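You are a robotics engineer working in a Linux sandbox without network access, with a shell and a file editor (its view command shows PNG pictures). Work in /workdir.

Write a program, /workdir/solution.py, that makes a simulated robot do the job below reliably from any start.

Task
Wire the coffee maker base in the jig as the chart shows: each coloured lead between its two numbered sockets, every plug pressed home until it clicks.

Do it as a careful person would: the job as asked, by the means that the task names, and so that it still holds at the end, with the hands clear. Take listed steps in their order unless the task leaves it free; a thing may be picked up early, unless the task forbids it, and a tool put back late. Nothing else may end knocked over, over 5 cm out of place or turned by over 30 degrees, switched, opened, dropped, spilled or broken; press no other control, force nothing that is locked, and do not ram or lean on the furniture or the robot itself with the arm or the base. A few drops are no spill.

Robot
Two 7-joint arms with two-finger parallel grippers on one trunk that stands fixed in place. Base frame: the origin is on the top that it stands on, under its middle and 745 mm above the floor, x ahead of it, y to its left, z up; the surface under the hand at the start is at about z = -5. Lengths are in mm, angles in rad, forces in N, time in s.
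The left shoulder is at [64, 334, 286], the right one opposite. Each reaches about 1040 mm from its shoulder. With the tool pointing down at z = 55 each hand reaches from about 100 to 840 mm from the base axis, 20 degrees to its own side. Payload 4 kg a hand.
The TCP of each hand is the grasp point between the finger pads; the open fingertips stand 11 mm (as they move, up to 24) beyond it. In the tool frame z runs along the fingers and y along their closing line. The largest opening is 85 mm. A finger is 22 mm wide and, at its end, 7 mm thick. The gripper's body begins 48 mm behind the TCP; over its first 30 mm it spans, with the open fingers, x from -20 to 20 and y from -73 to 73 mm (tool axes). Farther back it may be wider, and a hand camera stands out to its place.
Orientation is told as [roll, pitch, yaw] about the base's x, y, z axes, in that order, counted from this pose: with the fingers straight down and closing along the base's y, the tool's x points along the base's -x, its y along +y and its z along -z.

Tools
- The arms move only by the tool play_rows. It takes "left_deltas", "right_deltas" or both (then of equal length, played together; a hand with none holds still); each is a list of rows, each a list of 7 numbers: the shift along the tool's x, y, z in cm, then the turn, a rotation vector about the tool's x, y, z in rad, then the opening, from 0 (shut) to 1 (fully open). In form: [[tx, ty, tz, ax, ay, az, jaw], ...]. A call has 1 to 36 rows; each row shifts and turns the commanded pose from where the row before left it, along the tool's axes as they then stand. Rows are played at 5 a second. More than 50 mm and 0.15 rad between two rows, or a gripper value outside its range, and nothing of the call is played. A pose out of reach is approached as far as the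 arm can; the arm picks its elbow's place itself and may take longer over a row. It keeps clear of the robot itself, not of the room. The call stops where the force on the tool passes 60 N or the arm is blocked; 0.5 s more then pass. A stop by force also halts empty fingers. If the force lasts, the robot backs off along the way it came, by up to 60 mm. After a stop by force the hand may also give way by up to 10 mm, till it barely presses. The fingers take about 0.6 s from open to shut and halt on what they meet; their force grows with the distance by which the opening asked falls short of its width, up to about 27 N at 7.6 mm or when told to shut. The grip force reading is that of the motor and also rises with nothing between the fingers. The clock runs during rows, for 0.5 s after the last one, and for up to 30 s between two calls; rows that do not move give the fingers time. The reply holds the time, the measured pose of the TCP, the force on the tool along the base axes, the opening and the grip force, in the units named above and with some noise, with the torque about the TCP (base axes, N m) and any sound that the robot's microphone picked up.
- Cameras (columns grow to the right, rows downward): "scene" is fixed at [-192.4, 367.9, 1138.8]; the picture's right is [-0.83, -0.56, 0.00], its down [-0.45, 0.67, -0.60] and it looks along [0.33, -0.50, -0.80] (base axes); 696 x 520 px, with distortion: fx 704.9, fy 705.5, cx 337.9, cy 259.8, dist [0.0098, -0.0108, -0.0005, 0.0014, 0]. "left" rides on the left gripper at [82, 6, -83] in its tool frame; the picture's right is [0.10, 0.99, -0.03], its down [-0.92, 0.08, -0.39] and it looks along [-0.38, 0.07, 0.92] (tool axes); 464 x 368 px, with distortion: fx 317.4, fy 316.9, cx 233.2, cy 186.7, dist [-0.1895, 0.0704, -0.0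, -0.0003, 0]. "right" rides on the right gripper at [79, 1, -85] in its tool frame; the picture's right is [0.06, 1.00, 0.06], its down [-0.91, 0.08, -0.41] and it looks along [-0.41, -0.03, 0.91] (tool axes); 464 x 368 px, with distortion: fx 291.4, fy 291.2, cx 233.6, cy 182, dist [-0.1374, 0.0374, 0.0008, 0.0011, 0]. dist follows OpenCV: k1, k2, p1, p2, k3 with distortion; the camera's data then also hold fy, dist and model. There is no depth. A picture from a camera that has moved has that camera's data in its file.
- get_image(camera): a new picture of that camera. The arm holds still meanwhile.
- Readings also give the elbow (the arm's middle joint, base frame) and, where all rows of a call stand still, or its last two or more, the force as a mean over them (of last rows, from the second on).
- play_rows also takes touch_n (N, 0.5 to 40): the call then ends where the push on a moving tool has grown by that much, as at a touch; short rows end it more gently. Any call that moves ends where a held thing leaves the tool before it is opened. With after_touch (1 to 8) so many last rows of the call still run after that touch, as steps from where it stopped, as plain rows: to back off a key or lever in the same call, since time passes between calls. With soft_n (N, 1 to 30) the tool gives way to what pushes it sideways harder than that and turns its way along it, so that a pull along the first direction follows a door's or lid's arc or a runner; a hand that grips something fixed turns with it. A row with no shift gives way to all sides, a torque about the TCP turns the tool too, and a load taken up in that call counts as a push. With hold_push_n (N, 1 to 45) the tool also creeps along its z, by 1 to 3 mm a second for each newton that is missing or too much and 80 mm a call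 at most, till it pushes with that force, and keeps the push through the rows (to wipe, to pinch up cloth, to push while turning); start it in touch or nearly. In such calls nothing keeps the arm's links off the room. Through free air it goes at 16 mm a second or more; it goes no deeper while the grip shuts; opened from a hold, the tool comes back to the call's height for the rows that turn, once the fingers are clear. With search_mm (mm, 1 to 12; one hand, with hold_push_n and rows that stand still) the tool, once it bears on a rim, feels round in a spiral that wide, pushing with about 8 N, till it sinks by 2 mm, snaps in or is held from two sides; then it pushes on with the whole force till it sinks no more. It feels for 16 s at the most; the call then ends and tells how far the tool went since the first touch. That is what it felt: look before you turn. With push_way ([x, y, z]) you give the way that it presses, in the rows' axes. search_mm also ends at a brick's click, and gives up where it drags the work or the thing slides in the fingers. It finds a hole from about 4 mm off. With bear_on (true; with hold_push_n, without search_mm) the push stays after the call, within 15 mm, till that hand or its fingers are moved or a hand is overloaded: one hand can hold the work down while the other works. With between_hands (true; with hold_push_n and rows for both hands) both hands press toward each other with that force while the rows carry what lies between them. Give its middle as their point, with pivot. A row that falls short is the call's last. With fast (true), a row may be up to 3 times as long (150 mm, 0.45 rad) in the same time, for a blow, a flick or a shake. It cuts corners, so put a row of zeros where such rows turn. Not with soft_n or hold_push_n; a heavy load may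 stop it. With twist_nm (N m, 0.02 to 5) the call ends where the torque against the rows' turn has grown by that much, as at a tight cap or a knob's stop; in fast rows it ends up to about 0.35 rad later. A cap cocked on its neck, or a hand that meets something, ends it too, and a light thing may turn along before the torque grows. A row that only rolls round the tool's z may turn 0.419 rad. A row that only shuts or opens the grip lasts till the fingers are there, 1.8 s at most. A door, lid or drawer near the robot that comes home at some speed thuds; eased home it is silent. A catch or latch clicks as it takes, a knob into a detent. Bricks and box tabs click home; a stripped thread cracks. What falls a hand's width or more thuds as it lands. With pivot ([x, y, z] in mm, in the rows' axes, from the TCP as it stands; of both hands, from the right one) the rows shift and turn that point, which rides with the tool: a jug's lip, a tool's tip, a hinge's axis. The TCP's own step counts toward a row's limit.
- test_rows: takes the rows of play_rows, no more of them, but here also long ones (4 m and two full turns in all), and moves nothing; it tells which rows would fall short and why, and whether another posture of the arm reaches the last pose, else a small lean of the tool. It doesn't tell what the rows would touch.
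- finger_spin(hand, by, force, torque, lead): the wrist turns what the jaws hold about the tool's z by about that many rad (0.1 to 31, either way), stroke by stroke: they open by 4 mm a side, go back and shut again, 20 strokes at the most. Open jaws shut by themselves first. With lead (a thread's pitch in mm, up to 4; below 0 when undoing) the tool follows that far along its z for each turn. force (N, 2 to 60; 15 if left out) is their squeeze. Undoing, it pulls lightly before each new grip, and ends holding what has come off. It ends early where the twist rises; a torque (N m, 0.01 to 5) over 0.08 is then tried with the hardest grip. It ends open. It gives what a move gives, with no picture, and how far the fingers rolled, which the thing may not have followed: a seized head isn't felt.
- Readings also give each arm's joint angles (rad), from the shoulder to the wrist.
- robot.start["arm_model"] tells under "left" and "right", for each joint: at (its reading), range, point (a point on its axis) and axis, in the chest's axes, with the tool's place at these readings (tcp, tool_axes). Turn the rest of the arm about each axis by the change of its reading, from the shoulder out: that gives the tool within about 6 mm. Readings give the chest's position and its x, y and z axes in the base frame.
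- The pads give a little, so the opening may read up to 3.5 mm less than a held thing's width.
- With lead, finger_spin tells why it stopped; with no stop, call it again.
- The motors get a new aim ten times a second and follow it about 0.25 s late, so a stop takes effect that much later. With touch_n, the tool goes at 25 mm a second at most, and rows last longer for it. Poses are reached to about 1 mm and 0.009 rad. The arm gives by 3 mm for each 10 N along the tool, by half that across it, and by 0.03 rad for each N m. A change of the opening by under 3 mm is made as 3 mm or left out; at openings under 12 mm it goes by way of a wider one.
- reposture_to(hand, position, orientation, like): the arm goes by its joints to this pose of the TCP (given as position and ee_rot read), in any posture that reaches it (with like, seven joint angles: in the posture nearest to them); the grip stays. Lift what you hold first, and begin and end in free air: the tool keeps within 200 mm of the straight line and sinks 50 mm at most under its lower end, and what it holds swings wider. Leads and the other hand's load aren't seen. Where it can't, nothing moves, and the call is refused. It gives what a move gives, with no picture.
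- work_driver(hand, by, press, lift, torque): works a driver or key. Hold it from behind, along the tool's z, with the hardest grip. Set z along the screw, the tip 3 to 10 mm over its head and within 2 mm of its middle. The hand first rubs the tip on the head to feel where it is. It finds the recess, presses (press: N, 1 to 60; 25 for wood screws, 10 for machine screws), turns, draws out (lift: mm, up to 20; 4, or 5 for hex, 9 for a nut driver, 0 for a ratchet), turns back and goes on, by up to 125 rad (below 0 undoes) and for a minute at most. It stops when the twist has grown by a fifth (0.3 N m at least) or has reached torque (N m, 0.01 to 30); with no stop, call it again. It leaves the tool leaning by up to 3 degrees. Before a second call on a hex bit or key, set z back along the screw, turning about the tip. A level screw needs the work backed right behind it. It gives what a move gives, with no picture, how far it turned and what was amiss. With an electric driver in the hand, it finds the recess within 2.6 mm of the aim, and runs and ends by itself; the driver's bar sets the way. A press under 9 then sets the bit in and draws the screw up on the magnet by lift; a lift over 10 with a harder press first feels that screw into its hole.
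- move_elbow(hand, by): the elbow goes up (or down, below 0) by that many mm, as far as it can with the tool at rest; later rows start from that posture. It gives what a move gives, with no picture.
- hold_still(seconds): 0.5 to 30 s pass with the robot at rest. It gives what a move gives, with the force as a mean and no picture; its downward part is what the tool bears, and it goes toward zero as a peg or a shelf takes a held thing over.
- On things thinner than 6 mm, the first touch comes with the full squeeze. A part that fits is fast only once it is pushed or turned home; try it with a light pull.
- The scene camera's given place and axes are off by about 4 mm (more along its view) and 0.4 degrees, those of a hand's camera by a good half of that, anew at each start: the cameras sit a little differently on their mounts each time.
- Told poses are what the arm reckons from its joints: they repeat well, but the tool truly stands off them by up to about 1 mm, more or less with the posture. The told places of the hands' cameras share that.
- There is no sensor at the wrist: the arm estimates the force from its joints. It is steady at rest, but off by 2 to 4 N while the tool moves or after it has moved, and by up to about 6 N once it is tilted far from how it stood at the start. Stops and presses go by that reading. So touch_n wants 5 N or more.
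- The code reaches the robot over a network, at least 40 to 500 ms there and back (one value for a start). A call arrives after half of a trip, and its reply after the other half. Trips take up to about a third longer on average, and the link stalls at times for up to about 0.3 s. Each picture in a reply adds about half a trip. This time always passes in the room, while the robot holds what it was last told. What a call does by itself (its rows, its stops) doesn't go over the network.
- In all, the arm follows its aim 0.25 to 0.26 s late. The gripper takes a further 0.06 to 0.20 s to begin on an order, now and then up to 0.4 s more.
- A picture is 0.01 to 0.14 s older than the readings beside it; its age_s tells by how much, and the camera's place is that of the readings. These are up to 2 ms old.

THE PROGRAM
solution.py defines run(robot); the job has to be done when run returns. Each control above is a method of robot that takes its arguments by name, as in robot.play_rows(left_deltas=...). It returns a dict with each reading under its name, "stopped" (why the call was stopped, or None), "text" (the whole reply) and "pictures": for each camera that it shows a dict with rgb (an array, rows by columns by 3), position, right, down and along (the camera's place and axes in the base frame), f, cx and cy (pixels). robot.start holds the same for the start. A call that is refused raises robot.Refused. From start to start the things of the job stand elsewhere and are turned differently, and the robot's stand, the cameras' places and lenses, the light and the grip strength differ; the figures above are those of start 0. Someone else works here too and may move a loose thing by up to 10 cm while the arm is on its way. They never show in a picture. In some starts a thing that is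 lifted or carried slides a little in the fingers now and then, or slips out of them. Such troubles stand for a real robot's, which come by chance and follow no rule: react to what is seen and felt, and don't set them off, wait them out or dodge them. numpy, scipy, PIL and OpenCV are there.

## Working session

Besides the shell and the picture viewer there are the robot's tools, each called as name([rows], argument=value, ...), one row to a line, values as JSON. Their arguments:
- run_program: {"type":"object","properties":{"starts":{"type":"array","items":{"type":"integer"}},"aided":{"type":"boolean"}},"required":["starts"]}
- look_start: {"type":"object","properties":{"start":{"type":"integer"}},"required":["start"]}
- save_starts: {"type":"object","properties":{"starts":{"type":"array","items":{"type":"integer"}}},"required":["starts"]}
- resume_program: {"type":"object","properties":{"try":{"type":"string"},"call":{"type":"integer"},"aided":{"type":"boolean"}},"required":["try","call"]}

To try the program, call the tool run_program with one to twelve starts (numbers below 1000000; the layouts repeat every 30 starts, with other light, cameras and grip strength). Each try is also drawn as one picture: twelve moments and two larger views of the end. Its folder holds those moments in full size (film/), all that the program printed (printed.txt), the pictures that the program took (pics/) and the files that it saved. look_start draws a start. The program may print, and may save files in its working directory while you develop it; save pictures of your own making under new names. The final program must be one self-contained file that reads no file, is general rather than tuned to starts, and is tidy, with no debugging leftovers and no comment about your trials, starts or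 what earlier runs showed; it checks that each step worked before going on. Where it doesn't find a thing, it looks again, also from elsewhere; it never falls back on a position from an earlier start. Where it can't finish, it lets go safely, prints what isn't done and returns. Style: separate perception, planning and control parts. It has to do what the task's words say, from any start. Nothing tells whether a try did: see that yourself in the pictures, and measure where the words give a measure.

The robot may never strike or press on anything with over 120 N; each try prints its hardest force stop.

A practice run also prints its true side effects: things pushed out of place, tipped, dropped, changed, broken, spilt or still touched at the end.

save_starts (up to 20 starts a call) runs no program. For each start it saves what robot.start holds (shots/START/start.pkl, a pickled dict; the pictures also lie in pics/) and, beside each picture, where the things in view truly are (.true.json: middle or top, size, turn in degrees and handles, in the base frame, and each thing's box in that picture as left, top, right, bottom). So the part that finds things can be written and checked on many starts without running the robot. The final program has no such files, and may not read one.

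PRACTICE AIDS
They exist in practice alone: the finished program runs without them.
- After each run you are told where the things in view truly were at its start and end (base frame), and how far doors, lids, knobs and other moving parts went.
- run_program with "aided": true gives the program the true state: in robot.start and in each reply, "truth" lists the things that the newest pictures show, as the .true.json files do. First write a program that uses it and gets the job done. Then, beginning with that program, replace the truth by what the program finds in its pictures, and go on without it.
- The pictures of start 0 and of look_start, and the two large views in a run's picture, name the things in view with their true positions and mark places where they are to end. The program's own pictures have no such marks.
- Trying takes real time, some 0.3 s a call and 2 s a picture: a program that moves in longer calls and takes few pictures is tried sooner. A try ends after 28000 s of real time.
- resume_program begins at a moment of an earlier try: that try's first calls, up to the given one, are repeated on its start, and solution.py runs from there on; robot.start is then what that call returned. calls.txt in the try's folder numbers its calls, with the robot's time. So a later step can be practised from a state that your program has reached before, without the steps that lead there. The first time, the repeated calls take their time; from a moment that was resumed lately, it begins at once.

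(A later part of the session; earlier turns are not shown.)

View /workdir/dev/m1.png

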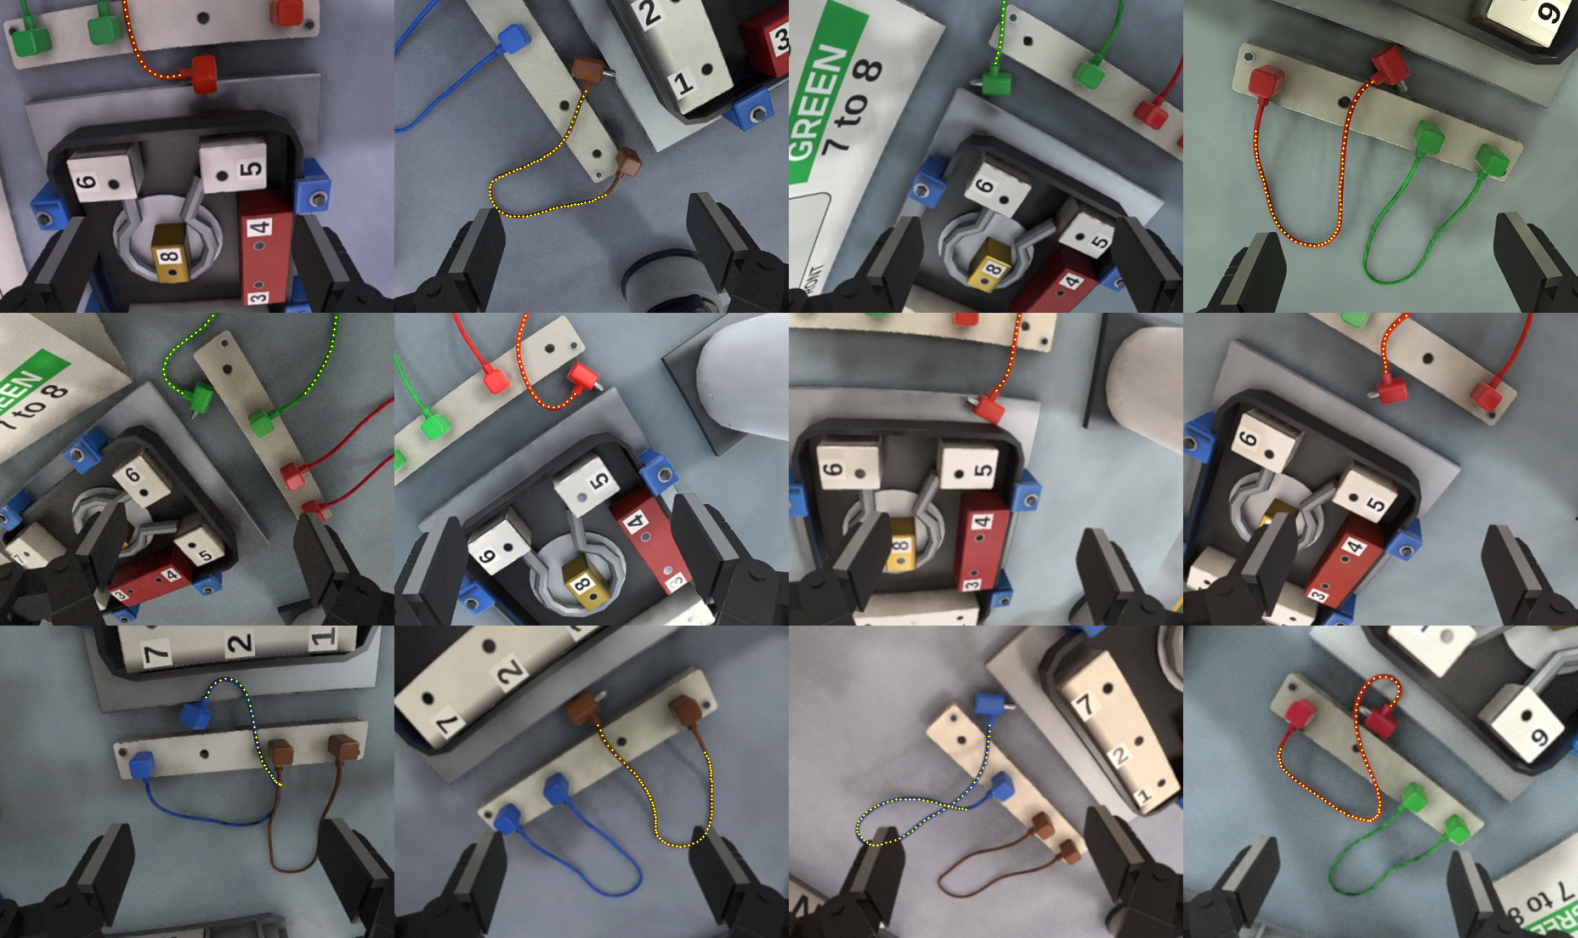

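```bash
cd /workdir; ls; wc -l src/*.py dev/*; cat dev/build.sh; cat src/00_head.py src/10_geometry.py src/20_models.py
```

```text
dev
pics
runs
shots
solution.py
src
start0
     16 src/00_head.py
    119 src/10_geometry.py
    160 src/20_models.py
     91 src/30_view.py
     50 src/31_colours.py
     38 src/32_sockets.py
     84 src/33_jig.py
     71 src/34_chart.py
    191 src/35_plugs.py
     50 src/36_held.py
    168 src/50_motion.py
     49 src/52_cords.py
    135 src/54_grasps.py
    133 src/70_arm.py
     98 src/72_cell.py
    114 src/74_scout.py
     99 src/76_fitter.py
     52 src/80_job.py
      5 dev/build.sh
     21 dev/cam0.py
     60 dev/common.py
     40 dev/hooks.py
     32 dev/lib0.py
   8478 dev/m1.png
    283 dev/m2.png
     12 dev/mont.py
     28 dev/run_collect.py
      8 dev/st.py
     35 dev/st2.py
     16 dev/t1.py
      5 dev/t10.py
     20 dev/t11.py
     19 dev/t12.py
     26 dev/t13.py
     24 dev/t2.py
     19 dev/t3.py
      5 dev/t4.py
     15 dev/t5.py
     17 dev/t6.py
     24 dev/t7.py
      7 dev/t8.py
     20 dev/t9.py
   7464 dev/z.png
  18401 total
#!/bin/bash
# build.sh [extra files]: dev build; with no extra files: final build without the #D lines
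cd /workdir
if [ $# -eq 0 ]; then cat src/*.py | grep -v '#D$' > solution.py; else cat src/*.py "$@" > solution.py; fi
python3 -c "import ast;ast.parse(open('solution.py').read())"
"""Wires the coffee maker base in its jig as the chart shows.

Lengths are in mm, angles in rad and forces in N; places are in the base frame
unless a name says otherwise.
"""

import functools
import itertools
from dataclasses import dataclass, field

import cv2
import numpy as np
from scipy import ndimage
from scipy.optimize import least_squares, linear_sum_assignment
from scipy.spatial.transform import Rotation

# =============================================================================
# Geometry
# =============================================================================

UP = np.array([0.0, 0.0, 1.0])
TOOL_DOWN = np.diag([-1.0, 1.0, -1.0])
CORNERS = np.array(list(itertools.product((-1.0, 1.0), repeat=3)))


def norm(v):
    return np.linalg.norm(v, axis=-1)


def unit(v):
    v = np.asarray(v, float)
    return v / np.maximum(norm(v), 1e-9)[..., None]


def wrap(angle):
    return (angle + np.pi) % (2 * np.pi) - np.pi


def rot(vector):
    return Rotation.from_rotvec(vector).as_matrix()


def rot_z(angle):
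    return rot(np.multiply.outer(angle, UP))


def rot_vector(matrix):
    return Rotation.from_matrix(matrix).as_rotvec()


def swing(a, b):
    """The smallest rotation that takes the unit vector a to b."""
    axis = np.cross(a, b)
    angle = np.arctan2(norm(axis), np.sum(np.multiply(a, b), -1))
    return rot(unit(axis) * np.asarray(angle)[..., None])


def heading(v):
    return np.arctan2(v[..., 1], v[..., 0])


def level(angle):
    """The level unit vector with this heading."""
    return np.stack([np.cos(angle), np.sin(angle), np.zeros_like(angle)], -1)


def placed(points, p, R):
    """Points given in a frame, for many places p and axes R of that frame."""
    return points @ np.swapaxes(R, -1, -2) + p[..., None, :]


class Pose:
    """A rigid frame: origin p, and its axes as the columns of R."""

    def __init__(self, p=(0.0, 0.0, 0.0), R=None):
        self.p = np.array(p, float)
        self.R = np.eye(3) if R is None else np.array(R, float)

    def __matmul__(self, other):
        return Pose(self.p + self.R @ other.p, self.R @ other.R)

    def inverse(self):
        return Pose(-self.R.T @ self.p, self.R.T)

    def outward(self, points):
        return np.asarray(points, float) @ self.R.T + self.p

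    def inward(self, points):
        return (np.asarray(points, float) - self.p) @ self.R

    def shifted(self, by):
        return Pose(self.p + by, self.R)

    def nudged(self, twist):
        """Shifted by twist[:3] and turned by twist[3:], both in its own axes."""
        return self @ Pose(twist[:3], rot(twist[3:6]))

    def angle_to(self, other):
        return float(norm(rot_vector(self.R.T @ other.R)))


class Box:
    """A solid box, given by two opposite corners in a frame."""

    def __init__(self, frame, low, high):
        low, high = np.asarray(low, float), np.asarray(high, float)
        self.pose = Pose(frame.outward((low + high) / 2), frame.R)
        self.half = np.abs(high - low) / 2

    def distance(self, points):
        """Signed distance of points from the surface."""
        q = np.abs(self.pose.inward(points)) - self.half
        return norm(np.maximum(q, 0)) + np.minimum(q.max(-1), 0)

    def hides(self, eye, points, grown=0.0):
        """Whether the box lies between the eye and each point."""
        start = self.pose.inward(eye)
        way = self.pose.inward(points) - start
        way = np.where(np.abs(way) < 1e-9, 1e-9, way)
        a, b = (-self.half - grown - start) / way, (self.half + grown - start) / way
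        enter, leave = np.minimum(a, b).max(-1), np.maximum(a, b).min(-1)
        return (enter < leave) & (enter < 1) & (leave > 0)


class Rod:
    """A solid capsule between two points."""

    def __init__(self, a, b, radius):
        self.a, self.way, self.radius = np.asarray(a, float), np.subtract(b, a), radius

    def distance(self, points):
        along = np.clip((points - self.a) @ self.way / max(self.way @ self.way, 1e-9), 0, 1)
        return norm(points - self.a - along[..., None] * self.way) - self.radius


# =============================================================================
# Models: the shapes of the parts at their nominal size, and of the robot
# =============================================================================

# The jig's frame lies on the bench under its middle, with x from its front to its back.
SOCKET_TOP = 46.0
SOCKET_RADIUS = 3.6
SOCKETS = {1: (-45, 80), 2: (0, 80), 3: (-52, 15), 4: (-52, -25),
           5: (-30, -82), 6: (35, -82), 7: (45, 80), 8: (10, -5)}
JIG_PARTS = [  # paint, low corner, high corner
    ("steel", (-100, -130, -20), (100, 130, 10)),
    ("black", (-80, -110, 0), (80, 110, 14)),
    *[("black", (s * 76, -110, 0), (s * 80, 110, 40)) for s in (-1, 1)],
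    *[("black", (-80, s * 106, 0), (80, s * 110, 40)) for s in (-1, 1)],
    ("steel", (-26, -50, 0), (50, 26, 27)),
    ("white", (-64, 68, 0), (64, 104, 46)),
    ("white", (-56, -100, 0), (-18, -69, 46)),
    ("white", (23, -100, 0), (61, -69, 46)),
    ("red", (-75, -50, 14), (-40, 40, 46)),
    ("brass", (-1, -30, 16), (22, 6, 46)),
    *[("blue", (s * 74, t * 48, 10), (s * 98, t * 72, 48)) for s in (-1, 1) for t in (-1, 1)],
]
PAINTS = {"bench": (105, 125, 135), "steel": (130, 132, 135), "black": (35, 35, 35), "white": (206, 203, 191),
          "red": (140, 45, 50), "brass": (150, 125, 70), "blue": (55, 100, 170)}
RACK_OFFSET = 175.0
RACK_HALF = np.array([95.0, 15.0, 16.0])
RACK_HOLES = (-72.0, -27.0, 27.0, 72.0)
LEAD_AREA = np.array([300.0, 400.0, 100.0])  # how far from the jig's middle the leads are looked for

# A plug's frame lies where the pin leaves the body, with z away from the pin and y along the sleeve.
BODY_HALF = np.array([7.0, 7.0, 10.0])
BODY_MIDDLE = np.array([0.0, 0.0, 10.0])
BODY_CORE, BODY_ROUNDING = np.array([4.1, 4.1, 7.65]), 2.9  # its outline is that of this box, grown by this much
PIN_LENGTH = 10.0
SLEEVE_END = np.array([0.0, 15.0, 8.0])
SLEEVE_RADIUS = 3.1
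CORD_RADIUS, CORD_LENGTH = 1.6, 280.0
LEAD_COLOURS = {"brown": (110, 58, 35), "red": (185, 32, 32), "blue": (35, 80, 185), "green": (40, 145, 55)}
LEAD_KEYS = {  # the mix of channels that brings the colour out, its least value, the hues, the least saturation
    "brown": ((1, -1, 0), 15, (2, 33), 0.2), "red": ((1, -1, 0), 28, (-25, 8.5), 0.36),
    "blue": ((-0.3, -0.7, 1), 30, (205, 240), 0.36), "green": ((-0.5, 1, -0.5), 20, (105, 150), 0.28)}
LOOK_ALIKES = {"brown": ("red", "brass"), "red": ("red",), "blue": ("blue",), "green": ()}

# The chart's frame lies in its face, at the middle of its lower edge, with x up the slope and y to the left.
CHART_WIDTH, CHART_LENGTH, CHART_SLOPE = 420.0, 300.0, np.radians(62.0)
PLAN_ORIGIN, PLAN_SCALE, PLAN_DOT = np.array([137.0, 63.0]), 1.235, 14.5
CHART_BANNERS = [(x, -145.0) for x in (227.0, 172.5, 118.0, 63.5)]

FINGER_HALF_WIDTH = 11.0
HAND_BALLS = np.array(  # x, y, z, radius in the tool frame: knuckles, palm, wrist, cameras
    [(0, s * y, z, r) for s in (-1, 1) for y, z, r in ((26, -30, 17), (37, -45, 20), (50, -66, 21), (18, -66, 24))]
    + [(0, 0, z, 42) for z in (-105, -135, -165, -200, -235)] + [(0, 0, -275, 48), (0, 0, -310, 55)]
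    + [(80, 0, -97, 28), (55, 0, -114, 16), (-46, 0, -92, 22), (-46, 0, -112, 22)]
    + [(56, y, -160, 24) for y in (-28, 0, 28)], float)
COLUMN_RADIUS = 52.0
MAST = [Rod((0, 0, 0), (0, 0, 90), 62), Rod((0, 0, 125), (60, 0, 125), 40), Rod((20, 0, 130), (-60, 0, 700), 28)]


def fingertip_reach(opening):
    """How far the fingertips stand beyond the TCP."""
    return np.sqrt(57.15 ** 2 - (opening / 2 - 5.0) ** 2) - 33.0


def finger_boxes(tool, opening):
    tip, pad = fingertip_reach(opening), opening / 2
    parts = [(11, 0, 7, -6, 0), (11, 0, 13.5, -38, -5), (14, 0, 17, -44, -36), (18, 0, 30, -60, -42),
             (20, -3, 45, -80, -55)]
    return [Box(tool, (-x, side * (pad + y0), tip + z0), (x, side * (pad + y1), tip + z1))
            for side in (-1, 1) for x, y0, y1, z0, z1 in parts]


def finger_points(shut, wide):
    """Points on the space that the fingers sweep between two openings, in the tool frame."""
    tip, inner, outer = fingertip_reach(shut), shut / 2, wide / 2
    points = [(x, y, 0) for x in np.linspace(-11, 11, 7) for y in (inner, (inner + outer + 7) / 2, outer + 7)]
    points += [(x, y, -back) for x in (-11, 11) for y in (inner, outer + 7) for back in (3, 6, 10, 15, 21, 28, 36)]
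    points += [(x, outer + 13.5, -back) for x in (-9, -3, 3, 9) for back in (5, 10, 16, 24, 34)]
    points = np.array(points) + (0, 0, tip)
    return np.r_[points, points * (1, -1, 1)]


class Jig:
    """The coffee maker base in its jig, with the two lead racks beside it."""

    def __init__(self, state):
        self.state = np.array(state, float)
        self.pose, self.scale = Pose(state[:3], rot_z(state[3])), float(state[4])
        self.bench = float(state[2])

    def socket(self, number):
        return self.pose.outward(self.scale * np.array([*SOCKETS[number], SOCKET_TOP]))

    def rack_holes(self):
        return self.pose.outward([(x * self.scale, side * RACK_OFFSET, RACK_HALF[2] * self.scale)
                                  for side in (-1, 1) for x in RACK_HOLES])

    def holes(self):
        return np.r_[self.rack_holes(), [self.socket(number) for number in SOCKETS]]

    def parts(self):
        """Pairs of paint and box."""
        parts = [(paint, Box(self.pose, np.multiply(low, self.scale), np.multiply(high, self.scale)))
                 for paint, low, high in JIG_PARTS]
        half = RACK_HALF * self.scale
        return parts + [("white", Box(self.pose @ Pose((0, side * RACK_OFFSET, 0)), -half, half)) for side in (-1, 1)]

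    def hides(self, eye, points, grown=0.0):
        return np.any([box.hides(eye, points, grown) for _, box in self.parts], 0)

    def distance(self, points):
        """Distance from the jig, the racks and the bench."""
        return np.min([box.distance(points) for _, box in self.parts] + [points[..., 2] - self.bench], 0)


@dataclass
class Chart:
    pose: Pose
    scale: float
    wiring: dict  # colour: its two socket numbers, in the order of the chart's list

    def box(self):
        half, length = CHART_WIDTH * self.scale / 2 + 10, CHART_LENGTH * self.scale + 10
        return Box(self.pose, (-80, -half, -120), (length, half, 6))


@dataclass(eq=False)
class Plug:
    colour: str
    pose: Pose
    scale: float
    socket: int = 0  # the socket that it is home in

    def at(self, points):
        return self.pose.outward(np.multiply(points, self.scale))

    @property
    def middle(self):
        return self.at(BODY_MIDDLE)

    @property
    def width(self):
        return 2 * BODY_HALF[0] * self.scale

    @property
    def heading(self):
        """Where its sleeve points."""
        return heading(self.pose.R[:, 1])

    @property
    def tilt(self):
        return np.arccos(np.clip(self.pose.R[2, 2], -1, 1))

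    def body(self):
        return Box(self.pose, (BODY_MIDDLE - BODY_HALF) * self.scale, (BODY_MIDDLE + BODY_HALF) * self.scale)

    def sleeve(self):
        return Rod(self.at(SLEEVE_END * (1, 0.5, 1)), self.at(SLEEVE_END * (1, 1.3, 1)), SLEEVE_RADIUS * self.scale)
```

```bash
cd /workdir; cat src/70_arm.py src/72_cell.py src/74_scout.py
```

```text
# =============================================================================
# Control
# =============================================================================

MAX_OPENING = 85.0


class Setback(Exception):
    """A step didn't work out."""


class Link:
    """The robot's controls, with the newest readings and all that was heard."""

    def __init__(self, robot):
        self.robot = robot
        self.readings = dict(robot.start)
        self.sounds = []

    def call(self, control, **arguments):
        try:
            reply = getattr(self.robot, control)(**arguments)
        except self.robot.Refused as refusal:
            raise Setback(f"{control} was refused: {refusal}") from refusal
        self.readings.update(reply)
        self.sounds += [line for line in reply["text"].splitlines() if line.startswith("heard")]
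        return reply


def rows_through(start, poses, opening):
    """The rows that take a hand's aim from start through the poses."""
    rows = []
    for pose in poses:
        step = start.inverse() @ pose
        rows.append([*(step.p / 10).tolist(), *rot_vector(step.R).tolist(), float(opening) / MAX_OPENING])
        start = pose
    return rows


def paced(start, poses, step, turn):
    """Poses along the same way, at most step and turn apart, and slower at both ends."""
    knots = [start, *poses]
    marks = np.cumsum([0] + [max(norm(b.p - a.p) / step, a.angle_to(b) / turn, 1e-6) for a, b in zip(knots, poses)])
    speeds = np.ones(int(np.ceil(marks[-1])) + 1)
    speeds[[0, -1]] = 0.65, 0.35
    result = []
    for mark in np.cumsum(speeds) / speeds.sum() * marks[-1]:
        i = min(np.searchsorted(marks, mark) - 1, len(poses) - 1)
        part = (mark - marks[i]) / (marks[i + 1] - marks[i])
        whole = knots[i].inverse() @ knots[i + 1]
        result.append(knots[i] @ Pose(part * whole.p, rot(part * rot_vector(whole.R))))
    return result


class Arm:
    """One arm, with its gripper and camera."""

    def __init__(self, link, side):
        self.link, self.side = link, side
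        chest = Pose(link.readings["chest position"], np.transpose(link.readings["chest axes"]))
        self.reach = Reach(link.readings["arm_model"][side], chest)
        self.mount = Mount()
        self.aim = self.pose
        self.opening = min(self.width, MAX_OPENING)
        self.free_moves = 0
        self.view = View(link.robot.start["pictures"][side], self.mount, self.pose, self.width)

    def reading(self, name):
        return np.array(self.link.readings[f"{self.side}_{name}"], float)

    @property
    def pose(self):
        return Pose(self.reading("position"), Rotation.from_euler("xyz", self.reading("ee_rot")).as_matrix() @ TOOL_DOWN)

    @property
    def width(self):
        return float(self.reading("width"))

    @property
    def force(self):
        return self.reading("ft_force")

    @property
    def spin(self):
        return float(self.reach.spin_sign * self.reading("joint angles")[6])

    def look(self):
        reply = self.link.call("get_image", camera=self.side)
        self.view = View(reply["pictures"][self.side], self.mount, self.pose, self.width)
        return self.view

    def can_follow(self, *legs):
        """Whether the robot finds all of these ways, one after the other, within the arm's reach."""
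        stride = 1 + sum(map(len, legs)) // (36 - len(legs))
        rows = rows_through(self.aim, [pose for leg in legs for pose in leg[::-stride][::-1]], self.opening)
        try:
            return "every row is in reach" in self.link.call("test_rows", **{f"{self.side}_deltas": rows})["text"]
        except Setback:
            return False

    def play(self, poses, **options):
        """Takes the aim through the poses, one to a row. Returns why the robot stopped early, or None."""
        for first in range(0, len(poses), 36):
            part = poses[first:first + 36]
            rows = rows_through(self.aim, part, self.opening)
            reply = self.link.call("play_rows", **{f"{self.side}_deltas": rows}, **options)
            self.aim = self.pose if reply["stopped"] or "now the measured" in reply["text"] else part[-1]
            if reply["stopped"]:
                return reply["stopped"]
        return None

    def follow(self, poses, step=45.0, turn=0.14):
        """Moves through free air, and checks that the hand arrived."""
        stopped = self.play(paced(self.aim, poses, step, turn) + [poses[-1]])
        if stopped or norm(self.pose.p - self.aim.p) > 9 or self.pose.angle_to(self.aim) > 0.06:
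            raise Setback(f"the {self.side} hand didn't arrive ({stopped or 'out of reach'})")
        self.free_moves += 1
        miss = self.aim.inverse() @ self.pose
        self.aim = self.aim.nudged(np.r_[miss.p, rot_vector(miss.R)] * max(1 / self.free_moves, 0.1))

    def settle(self, goal, tolerance=0.4):
        """Corrects the aim until the hand stands at the goal."""
        for _ in range(4):
            miss = goal.p - self.pose.p
            if norm(miss * (1, 1, 0.5)) < tolerance:
                break
            self.play([self.aim.shifted(np.clip(0.8 * miss, -2, 2))])

    def grip(self, opening):
        self.opening = opening
        self.play([self.aim] * 2)


BENCH_GUESS = -5.0
CLEAR_HEIGHT = 340.0  # of the TCP: over everything that stands on the bench


class Cell:
    """Both arms and what is known of the bench. Only one hand is at the work at a time."""

    def __init__(self, robot):
        self.link = Link(robot)
        self.arms = [Arm(self.link, side) for side in ("left", "right")]
        self.posts = [MAST[0]] + [Rod(arm.reach.shoulder * (1, 1, 0), arm.reach.shoulder + 20 * UP, COLUMN_RADIUS)
                                  for arm in self.arms]
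        self.parked = set()
        self.survey = self.chart = None
        self.plugs, self.lost_at = [], []

    @property
    def jig(self):
        return self.survey.jig

    def other(self, arm):
        return self.arms[arm is self.arms[0]]

    def space(self, arm, without=None):
        room = self.posts + MAST[1:]
        if self.survey is None:
            return Space(arm.reach, CLEAR_HEIGHT - TRAVEL_HEIGHT - 30, [], room)
        jig, idle = self.jig, self.other(arm)
        rest = self.rest_pose(idle)
        room.append(Rod(idle.reach.shoulder, idle.reach.elbow(idle.reach.wrist(rest.p, -UP)), COLUMN_RADIUS + 10))
        room += [Box(jig.pose, (-230, side * 335, -50), (900, side * 900, 200)) for side in (-1, 1)]
        room.append(Box(jig.pose, (230, -900, -50), (900, -240, 200)))
        room.append(Box(jig.pose, (260, 240, -50), (900, 900, 300)))
        room.append(self.chart.box() if self.chart else Box(jig.pose, (110, -500, -50), (900, 500, 290)))
        work = [box for _, box in jig.parts]
        for plug in self.plugs:
            if plug is not without:
                work += [plug.body(), plug.sleeve()]
        return Space(arm.reach, jig.bench, work, room)

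    @staticmethod
    def rest_pose(arm):
        shoulder = arm.reach.shoulder
        p = (shoulder + 380 * level(-0.1 if arm.side == "left" else -1.1)) * (1, 1, 0) + (CLEAR_HEIGHT + 40) * UP
        return Pose(p, arm.reach.neutral(p, -UP) @ rot_z(np.clip(arm.spin, -1.5, 1.5)))

    def way_to(self, arm, goal, then=()):
        """A way from the hand's place to the goal that the robot can follow and go on from; or None."""
        space = self.space(arm)
        start = space.above(arm.aim, arm.opening)
        for poses, _ in routes(space, start, arm.spin, goal, arm.opening):
            if arm.can_follow([start], poses, *then):
                return [start, *poses]
        return None

    def travel(self, arm, goal):
        way = self.way_to(arm, goal)
        if way is not None:
            arm.follow(way)
        return way is not None

    def rise(self, arm):
        """Takes a hand straight up to the clear height, drawing it in where the arm is too short."""
        goal = arm.aim.shifted(UP * max(0.0, CLEAR_HEIGHT - arm.aim.p[2]))
        poses = [arm.aim.shifted((goal.p - arm.aim.p) * part) for part in (0.33, 0.67, 1.0)]
        for pose in poses:
            while norm(arm.reach.wrist(pose.p, pose.R[:, 2]) - arm.reach.shoulder) > arm.reach.far - 15:
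                pose.p += 5 * unit((arm.reach.shoulder - pose.p) * (1, 1, 0))
        arm.follow(poses)

    def park(self, arm):
        if arm not in self.parked:
            if not self.travel(arm, self.rest_pose(arm)):
                raise Setback(f"no way back for the {arm.side} hand")
            self.parked.add(arm)

    def engage(self, arm):
        self.park(self.other(arm))
        self.parked.discard(arm)

    def look(self, arm):
        view = arm.look()
        self.survey.add(view, [plug.socket for plug in self.plugs])
        return view

    def vantage(self, arm, target, ranges, earlier=(), turned=False):
        return viewpoints(self.space(arm), self.jig, arm.aim, arm.spin, arm.view, target, ranges, earlier,
                          arm.opening, turned)

    def look_at(self, arm, target, ranges, earlier=(), turned=False):
        """A new picture of a place, from another side than the earlier ones."""
        self.engage(arm)
        for pose in itertools.islice(self.vantage(arm, target, ranges, earlier, turned), 12):
            if self.travel(arm, pose):
                return self.look(arm)
        raise Setback(f"the {arm.side} hand finds no place to look from")


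CLOSE, WIDE = (170, 195, 230), (270, 310)  # distances to look from


class Scout:
    """Takes the hands' cameras about to find the jig, the chart and the plugs."""

    def __init__(self, cell):
        self.cell = cell

    def find_jig(self):
        cell, (left, right) = self.cell, self.cell.arms
        for arm in cell.arms:
            cell.rise(arm)
        for arm, place in ((left, (230, -190)), (left, (330, -40)), (right, (380, -330)), (left, (330, 150))):
            cell.engage(arm)
            if cell.travel(arm, Pose((*place, CLEAR_HEIGHT), TOOL_DOWN)):
                jig = find_jig(arm.look(), BENCH_GUESS)
                if jig is not None:
                    survey = Survey(jig)
                    survey.add(arm.view)
                    if survey.views:
                        cell.survey = survey
                        return
        raise Setback("the jig wasn't found")

    def read_chart(self):
        cell, (left, right) = self.cell, self.cell.arms
        for arm, place, yaw, pitch in ((left, (10, 30), 0, 0.6), (left, (10, -60), 0, 0.7), (left, (10, 120), 0, 0.7),
                                       (left, (0, 0), -0.4, 0.6), (left, (0, 0), 0.4, 0.6), (right, (30, 60), 0, 0.5)):
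            cell.engage(arm)
            p = cell.jig.pose.outward((*place, CLEAR_HEIGHT - cell.jig.bench))
            if cell.travel(arm, Pose(p, rot_z(yaw) @ rot((0, -pitch, 0)) @ TOOL_DOWN)):
                cell.chart = read_chart(arm.look(), cell.jig.bench)
                if cell.chart is not None:
                    return
        raise Setback("the chart couldn't be read")

    def calibrate(self, arm):
        """Looks at the sockets from several sides, which shows where they are and how the camera sits."""
        cell = self.cell
        views = [view for view in cell.survey.views if view.mount is arm.mount]
        while len(views) < 4 or (len(views) < 8 and arm.mount.doubt > 0.8):
            views.append(cell.look_at(arm, cell.jig.socket(8), (200, 240, 290), views, turned=True))
        balance_colours(views, cell.jig)
        note('cal', arm.side, len(views), cell.jig.state, arm.mount.doubt, arm.mount.cast, arm.mount.hue_shift)  #D

    def handiest(self, place):
        """The arms, with the one first that looks at a place most easily."""
        over = place + 120 * UP

        def ease(arm):
            return min(arm.reach.slack(over, arm.reach.neutral(over, -UP)), 20) - 30 * (arm in self.cell.parked)

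        return sorted(self.cell.arms, key=ease, reverse=True)

    def record(self, sighting):
        """Notes where a plug is. Returns the plug's record."""
        cell, seen = self.cell, sighting.plug
        same = [plug for plug in cell.plugs if plug.colour == seen.colour]
        plug = min(same, key=lambda plug: norm(plug.middle - seen.middle), default=None)
        if plug is None or norm(plug.middle - seen.middle) > 12:
            if len(same) < 2:
                cell.plugs.append(seen)
                return seen
            plug = min(same, key=lambda plug: (plug.socket > 0, norm(plug.middle - seen.middle)))
        if not plug.socket:
            plug.pose = seen.pose
        return plug

    def search(self, colours, first=()):
        """Looks round until both plugs of each of these colours are on record."""
        cell, jig = self.cell, self.cell.jig

        def missing():
            return [colour for colour in colours if sum(plug.colour == colour for plug in cell.plugs) < 2]

        rounds = [(0, -165), (0, 165), (0, 0), (-110, -140), (110, -140), (110, 140), (-110, 140), (-130, 0),
                  (0, -280), (0, 280)]
        for place in [*first, *(jig.pose.outward((*spot, 25)) for spot in rounds)]:
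            views = []
            for _ in range(3):
                if not missing():
                    return
                try:
                    views.append(cell.look_at(self.handiest(place)[0], place, WIDE, views))
                except Setback:
                    break
                for colour in missing():
                    for sighting in find_plugs(views, cell.jig, colour, place, 250):
                        note('search', colour, cell.jig.pose.inward(sighting.plug.middle), sighting.misfit)  #D
                        if sighting.misfit < 0.5 and colour in missing():
                            self.record(sighting)
                if len(views) > 1 and not any(plug.colour in missing() for plug in cell.plugs):
                    break
        if missing():
            raise Setback(f"not both plugs were found of: {', '.join(missing())}")

    def measure(self, plug, arm):
        """Finds how a plug lies, from close by. If it has gone, it is taken off the record."""
        cell, views, best = self.cell, [], None
        mates = [other for other in cell.plugs if other.colour == plug.colour and other is not plug]
        while len(views) < (5 if best else 3) and not (best and best.sure):
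            views.append(cell.look_at(arm, best.plug.middle if best else plug.middle, CLOSE, views))
            best = next((sighting for sighting in find_plugs(views[-4:], cell.jig, plug.colour, plug.middle, 30)
                         if sighting.misfit < 0.6
                         and all(norm(sighting.plug.middle - mate.middle) > 11 for mate in mates)), None)
        if best is None:
            cell.plugs.remove(plug)
            cell.lost_at = [plug.middle]
            raise Setback(f"a {plug.colour} plug is no longer where it was")
        note('measure', arm.side, len(views), best.misfit, best.lead, best.views, truly(best.plug))  #D
        plug.pose = best.plug.pose
```

```bash
cd /workdir; cat src/76_fitter.py src/80_job.py src/54_grasps.py src/36_held.py
```

```text
FEEL, PUSH, HARDEST = 8.0, 30.0, 50.0  # forces: to feel for a hole, to push a plug in, and the most ever used


class Fitter:
    """Takes plugs up and presses them into their holes."""

    def __init__(self, cell):
        self.cell = cell

    def way_for(self, move):
        """The way to over the plug, if the robot can do the whole move after it; else None."""
        arm, space = move.arm, self.cell.space(move.arm, move.plug)
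        grasp, home = move.plug.pose @ move.hold, move.goal @ move.hold
        entry = grasp.shifted(ENTRY * entry_way(grasp.R))
        lifted, over = (space.above(pose, move.plug.width, CARRY) for pose in (grasp, home))
        spin = arm.reach.spin(lifted.p, lifted.R)
        for carry, _ in routes(space, lifted, spin, over, move.plug.width, CARRY, move.turn):
            then = [entry], [grasp], [lifted], carry, [home.shifted(-10 * UP)]
            way = self.cell.way_to(arm, space.above(entry, arm.opening), then)
            if way is not None:
                return way
        return None

    def pick(self, move, way):
        """Takes the plug up. Returns its pose in the tool's frame."""
        cell, arm, plug = self.cell, move.arm, move.plug
        arm.opening = move.opening
        grasp = plug.pose @ move.hold
        arm.follow(way)
        arm.follow([grasp.shifted(ENTRY * entry_way(grasp.R))], step=20)
        again = follow_plug(arm.look(), cell.jig, plug, 2.0, 0.1)
        note('entry', again and (again.misfit, again.views, grasp.R.T @ (again.plug.middle - plug.middle), again.plug.pose.angle_to(plug.pose)))  #D
        arm.follow([grasp.shifted(2 * entry_way(grasp.R))], step=8)
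        arm.settle(grasp.shifted(2 * entry_way(grasp.R)), 0.6)
        arm.play([arm.aim.shifted(-2 * entry_way(grasp.R))])
        held = arm.pose.inverse() @ plug.pose
        arm.grip(0.0)
        note('grip', arm.width, plug.width, arm.force, arm.reading('grasp_force'))  #D
        if abs(arm.width - plug.width) > 3.5:
            raise Setback(f"the fingers missed the {plug.colour} plug")
        squeezed = held.R[:, np.abs(held.R[1]).argmax()]
        R = swing(squeezed, np.array([0, np.sign(squeezed[1]), 0])) @ held.R
        held = plug_at(plug.colour, held.outward(BODY_MIDDLE * plug.scale) * (1, 0, 1), R, plug.scale).pose
        arm.follow([cell.space(arm).above(arm.aim, plug.width, CARRY)], step=15)
        return held

    def in_hand(self, arm, plug, held):
        plug.pose = arm.pose @ held
        again = follow_plug(self.cell.look(arm), self.cell.jig, plug, 2.0, 0.05)
        note('in hand', arm.width, again and (again.misfit, again.views, arm.pose.R.T @ (again.plug.middle - plug.middle), again.plug.pose.angle_to(plug.pose)), truly(plug))  #D

    def carry(self, move, held):
        arm, space = move.arm, self.cell.space(move.arm, move.plug)
        home = move.goal @ held.inverse()
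        over = space.above(home, move.plug.width, CARRY)
        for turn in (move.turn, None):
            for way, _ in routes(space, arm.aim, arm.spin, over, move.plug.width, CARRY, turn):
                if arm.can_follow(way, [home]):
                    arm.follow(way, step=18, turn=0.1)
                    return
        raise Setback(f"no way to carry the {move.plug.colour} plug")

    def press(self, arm, floor, force, step):
        """Goes straight down until the push has grown by force, or the aim is at the height floor."""
        drops = np.arange(step, arm.aim.p[2] - floor + step, step)[:36]
        arm.play([arm.aim.shifted(-drop * UP) for drop in drops], touch_n=force)

    def insert(self, move, held):
        cell, arm, plug = self.cell, move.arm, move.plug
        pin = PIN_LENGTH * plug.scale
        home = move.goal @ held.inverse()
        arm.follow([home.shifted((pin + 16) * UP)], step=12)
        self.in_hand(arm, plug, held)
        hole = cell.jig.socket(move.socket)
        if move.socket in arm.view.sockets:
            note('socket', arm.view.on_plane(arm.view.sockets[move.socket], hole) - hole)  #D
        home = Pose(hole, move.goal.R) @ held.inverse()
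        across = unit(home.R[:, 1] * (1, 1, 0))
        for x, y in ((0, 0), (2, 0), (-2, 0), (0, 2), (0, -2), (4, 0), (-4, 0)):
            start = home.shifted((pin + 2.5) * UP + x * np.cross(across, UP) + y * across)
            arm.follow([start], step=6)
            arm.settle(start)
            heard, free = len(cell.link.sounds), arm.aim
            self.press(arm, home.p[2] - 8, FEEL, 1.0)
            note('feel', (x, y), arm.pose.p - home.p, pin, arm.force, truly(Plug(plug.colour, arm.pose @ held, plug.scale)))  #D
            self.press(arm, home.p[2] - 25, PUSH, 1.5)
            note('push', arm.pose.p - home.p, arm.force, cell.link.sounds[heard:])  #D
            if cell.link.sounds[heard:]:
                plug.pose, plug.socket = Pose(hole, move.goal.R), move.socket
                arm.play([free.shifted(-(pin + 2.5) * UP)])
                return
            arm.play([free])
        raise Setback("no click")

    def let_go(self, arm):
        arm.grip(min(arm.width + RELEASE, MAX_OPENING))
        arm.follow([self.cell.space(arm).above(arm.aim, arm.opening)], step=20)


class Job:
    def __init__(self, robot):
        self.cell = Cell(robot)
        self.scout, self.fitter = Scout(self.cell), Fitter(self.cell)

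    def fit_one(self, colour):
        cell, scout, fitter = self.cell, self.scout, self.fitter
        scout.search([colour], cell.lost_at)
        free = [plug for plug in cell.plugs if plug.colour == colour and not plug.socket]
        moves = sorted((move for plug in free for move in lead_moves(cell, colour, plug)), key=lambda move: move.cost)
        if not moves:
            raise Setback("no move")
        plug = moves[0].plug
        scout.measure(plug, moves[0].arm)
        for move in lead_moves(cell, colour, plug):
            cell.engage(move.arm)
            way = fitter.way_for(move)
            note('MOVE' if way else 'no way', colour, show(move, cell.jig))  #D
            if way is not None:
                try:
                    held = fitter.pick(move, way)
                    fitter.in_hand(move.arm, plug, held)
                    fitter.carry(move, held)
                    fitter.insert(move, held)
                finally:
                    fitter.let_go(move.arm)
                return
        raise Setback("no move")

    def run(self):
        cell, scout = self.cell, self.scout
        scout.find_jig()
        scout.read_chart()
        for arm in cell.arms:
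            scout.calibrate(arm)
        scout.search(list(cell.chart.wiring))
        for colour in cell.chart.wiring:
            for _ in range(4):
                if sum(plug.colour == colour and plug.socket > 0 for plug in cell.plugs) == 2:
                    break
                try:
                    self.fit_one(colour)
                except Setback as setback:
                    print(setback)
                    note('SETBACK', setback)  #D
        print(sorted(plug.socket for plug in cell.plugs))
        for arm in cell.arms:
            cell.park(arm)


def run(robot):
    Job(robot).run()
HEADINGS = np.radians(np.arange(-180, 180, 15))
ENTRY = 26.0  # the last straight stretch of the hand's way to a grasp
RELEASE = 8.0  # how much wider than a thing the fingers open to leave it
CARRY = 12.0  # how much higher than an empty hand a full one travels


@functools.lru_cache
def plug_grasps(scale):
    """All ways to hold a plug with its pin free: the tool's places and axes in the plug's frame, and their costs."""
    width = 2 * BODY_HALF[0] * scale
    tip, sleeve = fingertip_reach(width), Rod(SLEEVE_END * scale * UP, SLEEVE_END * scale * (1, 2, 1), SLEEVE_RADIUS)
    across, up = np.meshgrid(np.linspace(-5, 5, 11), np.linspace(1.5, 18.5, 18))
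    fingers = finger_points(width, width)
    grasps = []
    for quarter, tilt in itertools.product(range(4), np.radians(np.arange(-70, 71, 10))):
        upright = rot_z(quarter * np.pi / 2) @ TOOL_DOWN
        face = scale * (across.reshape(-1, 1) * upright[:, 0] + up.reshape(-1, 1) * UP)
        R = upright @ rot((0, tilt, 0))
        for side, depth in itertools.product((0, -3.5, 3.5, -7, 7, -10, 10), (-2.5, -1.2, 0, 2.5, 5.5)):
            tool = Pose(BODY_MIDDLE * scale + R @ (side, 0, depth * scale - tip), R)
            local, points = tool.inward(face), tool.outward(fingers)
            held = np.mean((np.abs(local[:, 0]) < FINGER_HALF_WIDTH) & (local[:, 2] < tip))
            if held > 0.25 and points[:, 2].min() > 2.5 and sleeve.distance(points).min() > 1.0:
                grasps.append((tool.p, R, 3 * (1 - held) ** 2 + 0.8 * abs(tilt) + 0.03 * abs(side)))
    return tuple(map(np.array, zip(*grasps)))


def pose_cost(space, p, R, shut, wide):
    """The cost of working with the tool at many poses, between two openings; infinite where it can't be done."""
    cost = np.full(len(p), np.inf)
    slack = space.reach.slack(p, R)
    lift = np.maximum(0, 10 - space.headroom(p, R, wide))[:, None] * UP
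    slack = np.minimum(slack, space.reach.slack(p + lift, R) + 5)
    chosen = np.flatnonzero((slack > 0) & (R[:, 2, 2] < -0.3))
    hand = np.minimum(*(space.clearance(p[chosen] + by, R[chosen]) for by in (0, lift[chosen])))
    chosen, hand = chosen[hand > 2], hand[hand > 2]
    fingers = space.distance(placed(finger_points(shut, wide), p[chosen], R[chosen])).min(-1)
    cost[chosen] = (np.where(fingers > 0.8, 2.5 * np.exp(-np.abs(fingers) / 1.2), np.inf) + 1.5 * np.exp(-hand / 8)
                    + 2 * np.exp(-slack[chosen] / 20) + 1.5 * (1 + R[chosen, 2, 2]))
    return cost


def entry_way(R):
    """The direction from which the open fingers come onto a thing: upward, but along the pads."""
    return unit(UP - R[..., 1] * R[..., 2:, 1])


def pick_costs(space, plug):
    """For each way to hold a plug: the cost of picking it up so, and the opening to come with."""
    p, R, cost = plug_grasps(plug.scale)
    p, R = plug.pose.outward(p), plug.pose.R @ R
    openings = plug.width + np.array([14.0, 9.0, 5.0])
    costs = np.array([pose_cost(space, p, R, plug.width, opening) + extra
                      for opening, extra in zip(openings, (0, 0.2, 0.7))])
    for row, opening in zip(costs, openings):
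        for back in (0.3 * ENTRY, ENTRY):
            fingers = placed(finger_points(opening, opening), p + back * entry_way(R), R)
            row[space.distance(fingers).min(-1) < 0.8] = np.inf
    return cost + costs.min(0), openings[costs.argmin(0)]


@dataclass
class Move:
    """One arm takes a plug to a socket, or to a hole of a rack."""
    cost: float
    arm: object
    plug: Plug
    hold: Pose  # of the tool, in the plug's frame
    opening: float
    goal: Pose  # of the plug
    socket: int  # 0 for a rack's hole
    turn: float  # about the vertical on the way; None if either way round will do


def plug_moves(arm, space, plug, picks, hole, socket, heading_costs, turns):
    """The best few moves of one arm that bring a plug into a hole, given a cost and a turn for each heading."""
    hold_p, hold_R, _ = plug_grasps(plug.scale)
    pick_cost, openings = picks
    usable = np.argsort(pick_cost)[:np.isfinite(pick_cost).sum()]
    kinds = np.unique(hold_R[usable].reshape(-1, 9).round(3), axis=0, return_inverse=True)[1].ravel()
    usable = usable[[np.sum(kinds[:i] == kind) < 3 for i, kind in enumerate(kinds)]]
    if not len(usable):
        return []
    way, grasp = (index.ravel() for index in np.meshgrid(np.arange(len(HEADINGS)), usable))
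    goal_R = rot_z(HEADINGS[way] - np.pi / 2)
    p, R = hole + np.einsum("nij,nj->ni", goal_R, hold_p[grasp]), goal_R @ hold_R[grasp]
    cost = pick_cost[grasp] + heading_costs[way] + pose_cost(space, p, R, plug.width, plug.width + RELEASE)
    start_p, start_R = plug.pose.outward(hold_p[grasp]), plug.pose.R @ hold_R[grasp]
    wrong_way = np.abs(space.reach.turn(start_p, start_R, p, R) - turns[way]) > np.pi
    cost += 4 * wrong_way
    moves = []
    while len(moves) < 8 and np.isfinite(cost.min()):
        i = cost.argmin()
        moves.append(Move(cost[i], arm, plug, Pose(hold_p[grasp[i]], hold_R[grasp[i]]), openings[grasp[i]],
                          Pose(hole, goal_R[i]), socket, None if wrong_way[i] else turns[way[i]]))
        cost[norm((R - R[i]).reshape(-1, 9)) < 0.3] = np.inf
    return moves


def lead_moves(cell, colour, plug):
    """The ways to bring a plug into one of its lead's sockets, so that the cord ends clear of later work; best first."""
    jig = cell.jig
    mate = next(other for other in cell.plugs if other.colour == colour and other is not plug)
    taken = {other.socket for other in cell.plugs}
    free = [number for number in cell.chart.wiring[colour] if number not in taken]
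    keep_off = [(jig.socket(number), 0, 24, 6) for number in SOCKETS if number not in taken.union(free)]
    keep_off += [(other.middle, 8, 10, 1.5) if other.socket else (other.middle, 8, 22, 3)
                 for other in cell.plugs if other.colour != colour]
    keep_off += [(post.a, post.radius, 15, 3) for post in cell.posts]
    now = cord_shapes(plug.middle, plug.heading, mate.middle, mate.heading)
    targets = []
    for number in free:
        hole = jig.socket(number)
        if mate.socket:
            end = cord_shapes(hole, HEADINGS, mate.middle, mate.heading)
            turns = now.turning - end.turning
            costs = end.cost(keep_off)
        else:
            last = jig.socket(next(other for other in free if other != number))
            turns = wrap(HEADINGS - plug.heading)
            between = cord_shapes(hole, HEADINGS[:, None], mate.middle, mate.heading + np.array([-1.0, 0.0, 1.0]))
            end = cord_shapes(hole, HEADINGS[:, None], last, HEADINGS)
            mate_turns = end.turning - now.turning + turns[:, None]
            costs = ((end.cost(keep_off) + 0.1 * mate_turns ** 2).min(1) + 0.3 * between.strain.min(1)
                     + (norm(hole - mate.middle) / 190) ** 4)
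        targets.append((hole, number, costs + 0.1 * turns ** 2, turns))
    moves = []
    for arm in cell.arms:
        space = cell.space(arm, plug)
        picks = pick_costs(space, plug)
        for target in targets:
            moves += plug_moves(arm, space, plug, picks, *target)
    return sorted(moves, key=lambda move: move.cost)


def held_offset(view, jig, plug):
    """By how much a plug between the fingers shows beyond where it is thought to be; None if its edge isn't seen.

    The camera only tells this across its line of sight, so that direction is returned too.
    """
    closing = view.tool.R[:, 1]
    corners = plug.at(BODY_MIDDLE + CORNERS * BODY_CORE)
    corners -= np.outer((corners - plug.middle) @ closing, closing)
    edge = plug.middle
    for _ in range(2):
        across = unit(np.cross(closing, edge - view.pose.p))
        edge = corners[np.argmax(corners @ across)] + across * BODY_ROUNDING * plug.scale
    steps = np.arange(-5, 10, 0.1)
    columns = np.array([-4.4, -4.0, -3.6, 3.6, 4.0, 4.4]) * plug.scale
    pixels = view.project(edge + steps[:, None] * across + columns[:, None, None] * closing)
    covered = sample(lead_cover(view, plug.colour), pixels) > 0.5
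    ends = [steps[line.argmin()] for line in covered if line[0] and not line.all()]
    if len(ends) < 4 or np.ptp(np.percentile(ends, (25, 75))) > 0.8:
        return None
    offset = float(np.median(ends))
    if sample(look_alikes(view, jig, plug.colour), view.project(edge + offset * across)) > 0:
        return None
    return offset, across


def trace_cord(views, jig, plug, length):
    """Points along a plug's cord from its sleeve on, as far as the pictures show it."""
    step, kept = 4.0, 120
    kicks = np.array(list(itertools.product((-0.3, -0.12, 0, 0.12, 0.3), repeat=2)))
    ridges = [cv2.GaussianBlur(lead_cover(view, plug.colour), (0, 0), 1.1 / view.mm_per_pixel(plug.middle))
              for view in views]
    clear = [view.unhidden * (1 - look_alikes(view, jig, plug.colour)) for view in views]
    paths, ways, costs = plug.at(SLEEVE_END)[None, None], plug.pose.R[None, :, 1], np.zeros((1, 1))
    for _ in range(int(length / step)):
        turned = unit(np.c_[kicks, np.ones(len(kicks))] @ np.swapaxes(swing(UP, ways), 1, 2))
        points = paths[:, -1:] + step * turned
        misses = [np.where((sample(mask, view.project(points)) < 0.99) | jig.hides(view.pose.p, points + UP), 0.4,
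                           1 - np.minimum(1, sample(ridge, view.project(points)) / 0.85))
                  for view, ridge, mask in zip(views, ridges, clear)]
        cost = (np.mean(misses, 0) + 1.5 * np.sum(kicks ** 2, -1)
                + 0.3 * np.maximum(0, CORD_RADIUS - 0.3 - jig.distance(points)))
        order = np.argsort(costs.sum(1, keepdims=True) + cost, None)[:8 * kept]
        cells = np.c_[points.reshape(-1, 3)[order] / 0.5, turned.reshape(-1, 3)[order] / 0.2].round()
        path, kick = np.unravel_index(order[np.sort(np.unique(cells, axis=0, return_index=True)[1])[:kept]], cost.shape)
        paths = np.concatenate([paths[path], points[path, kick, None]], 1)
        ways, costs = turned[path, kick], np.c_[costs[path], cost[path, kick]]
    lost = np.flatnonzero(np.convolve(costs[0], np.ones(3) / 3, "valid") > 0.55)
    return paths[0, :max(lost[0], 1)] if len(lost) else paths[0]
```

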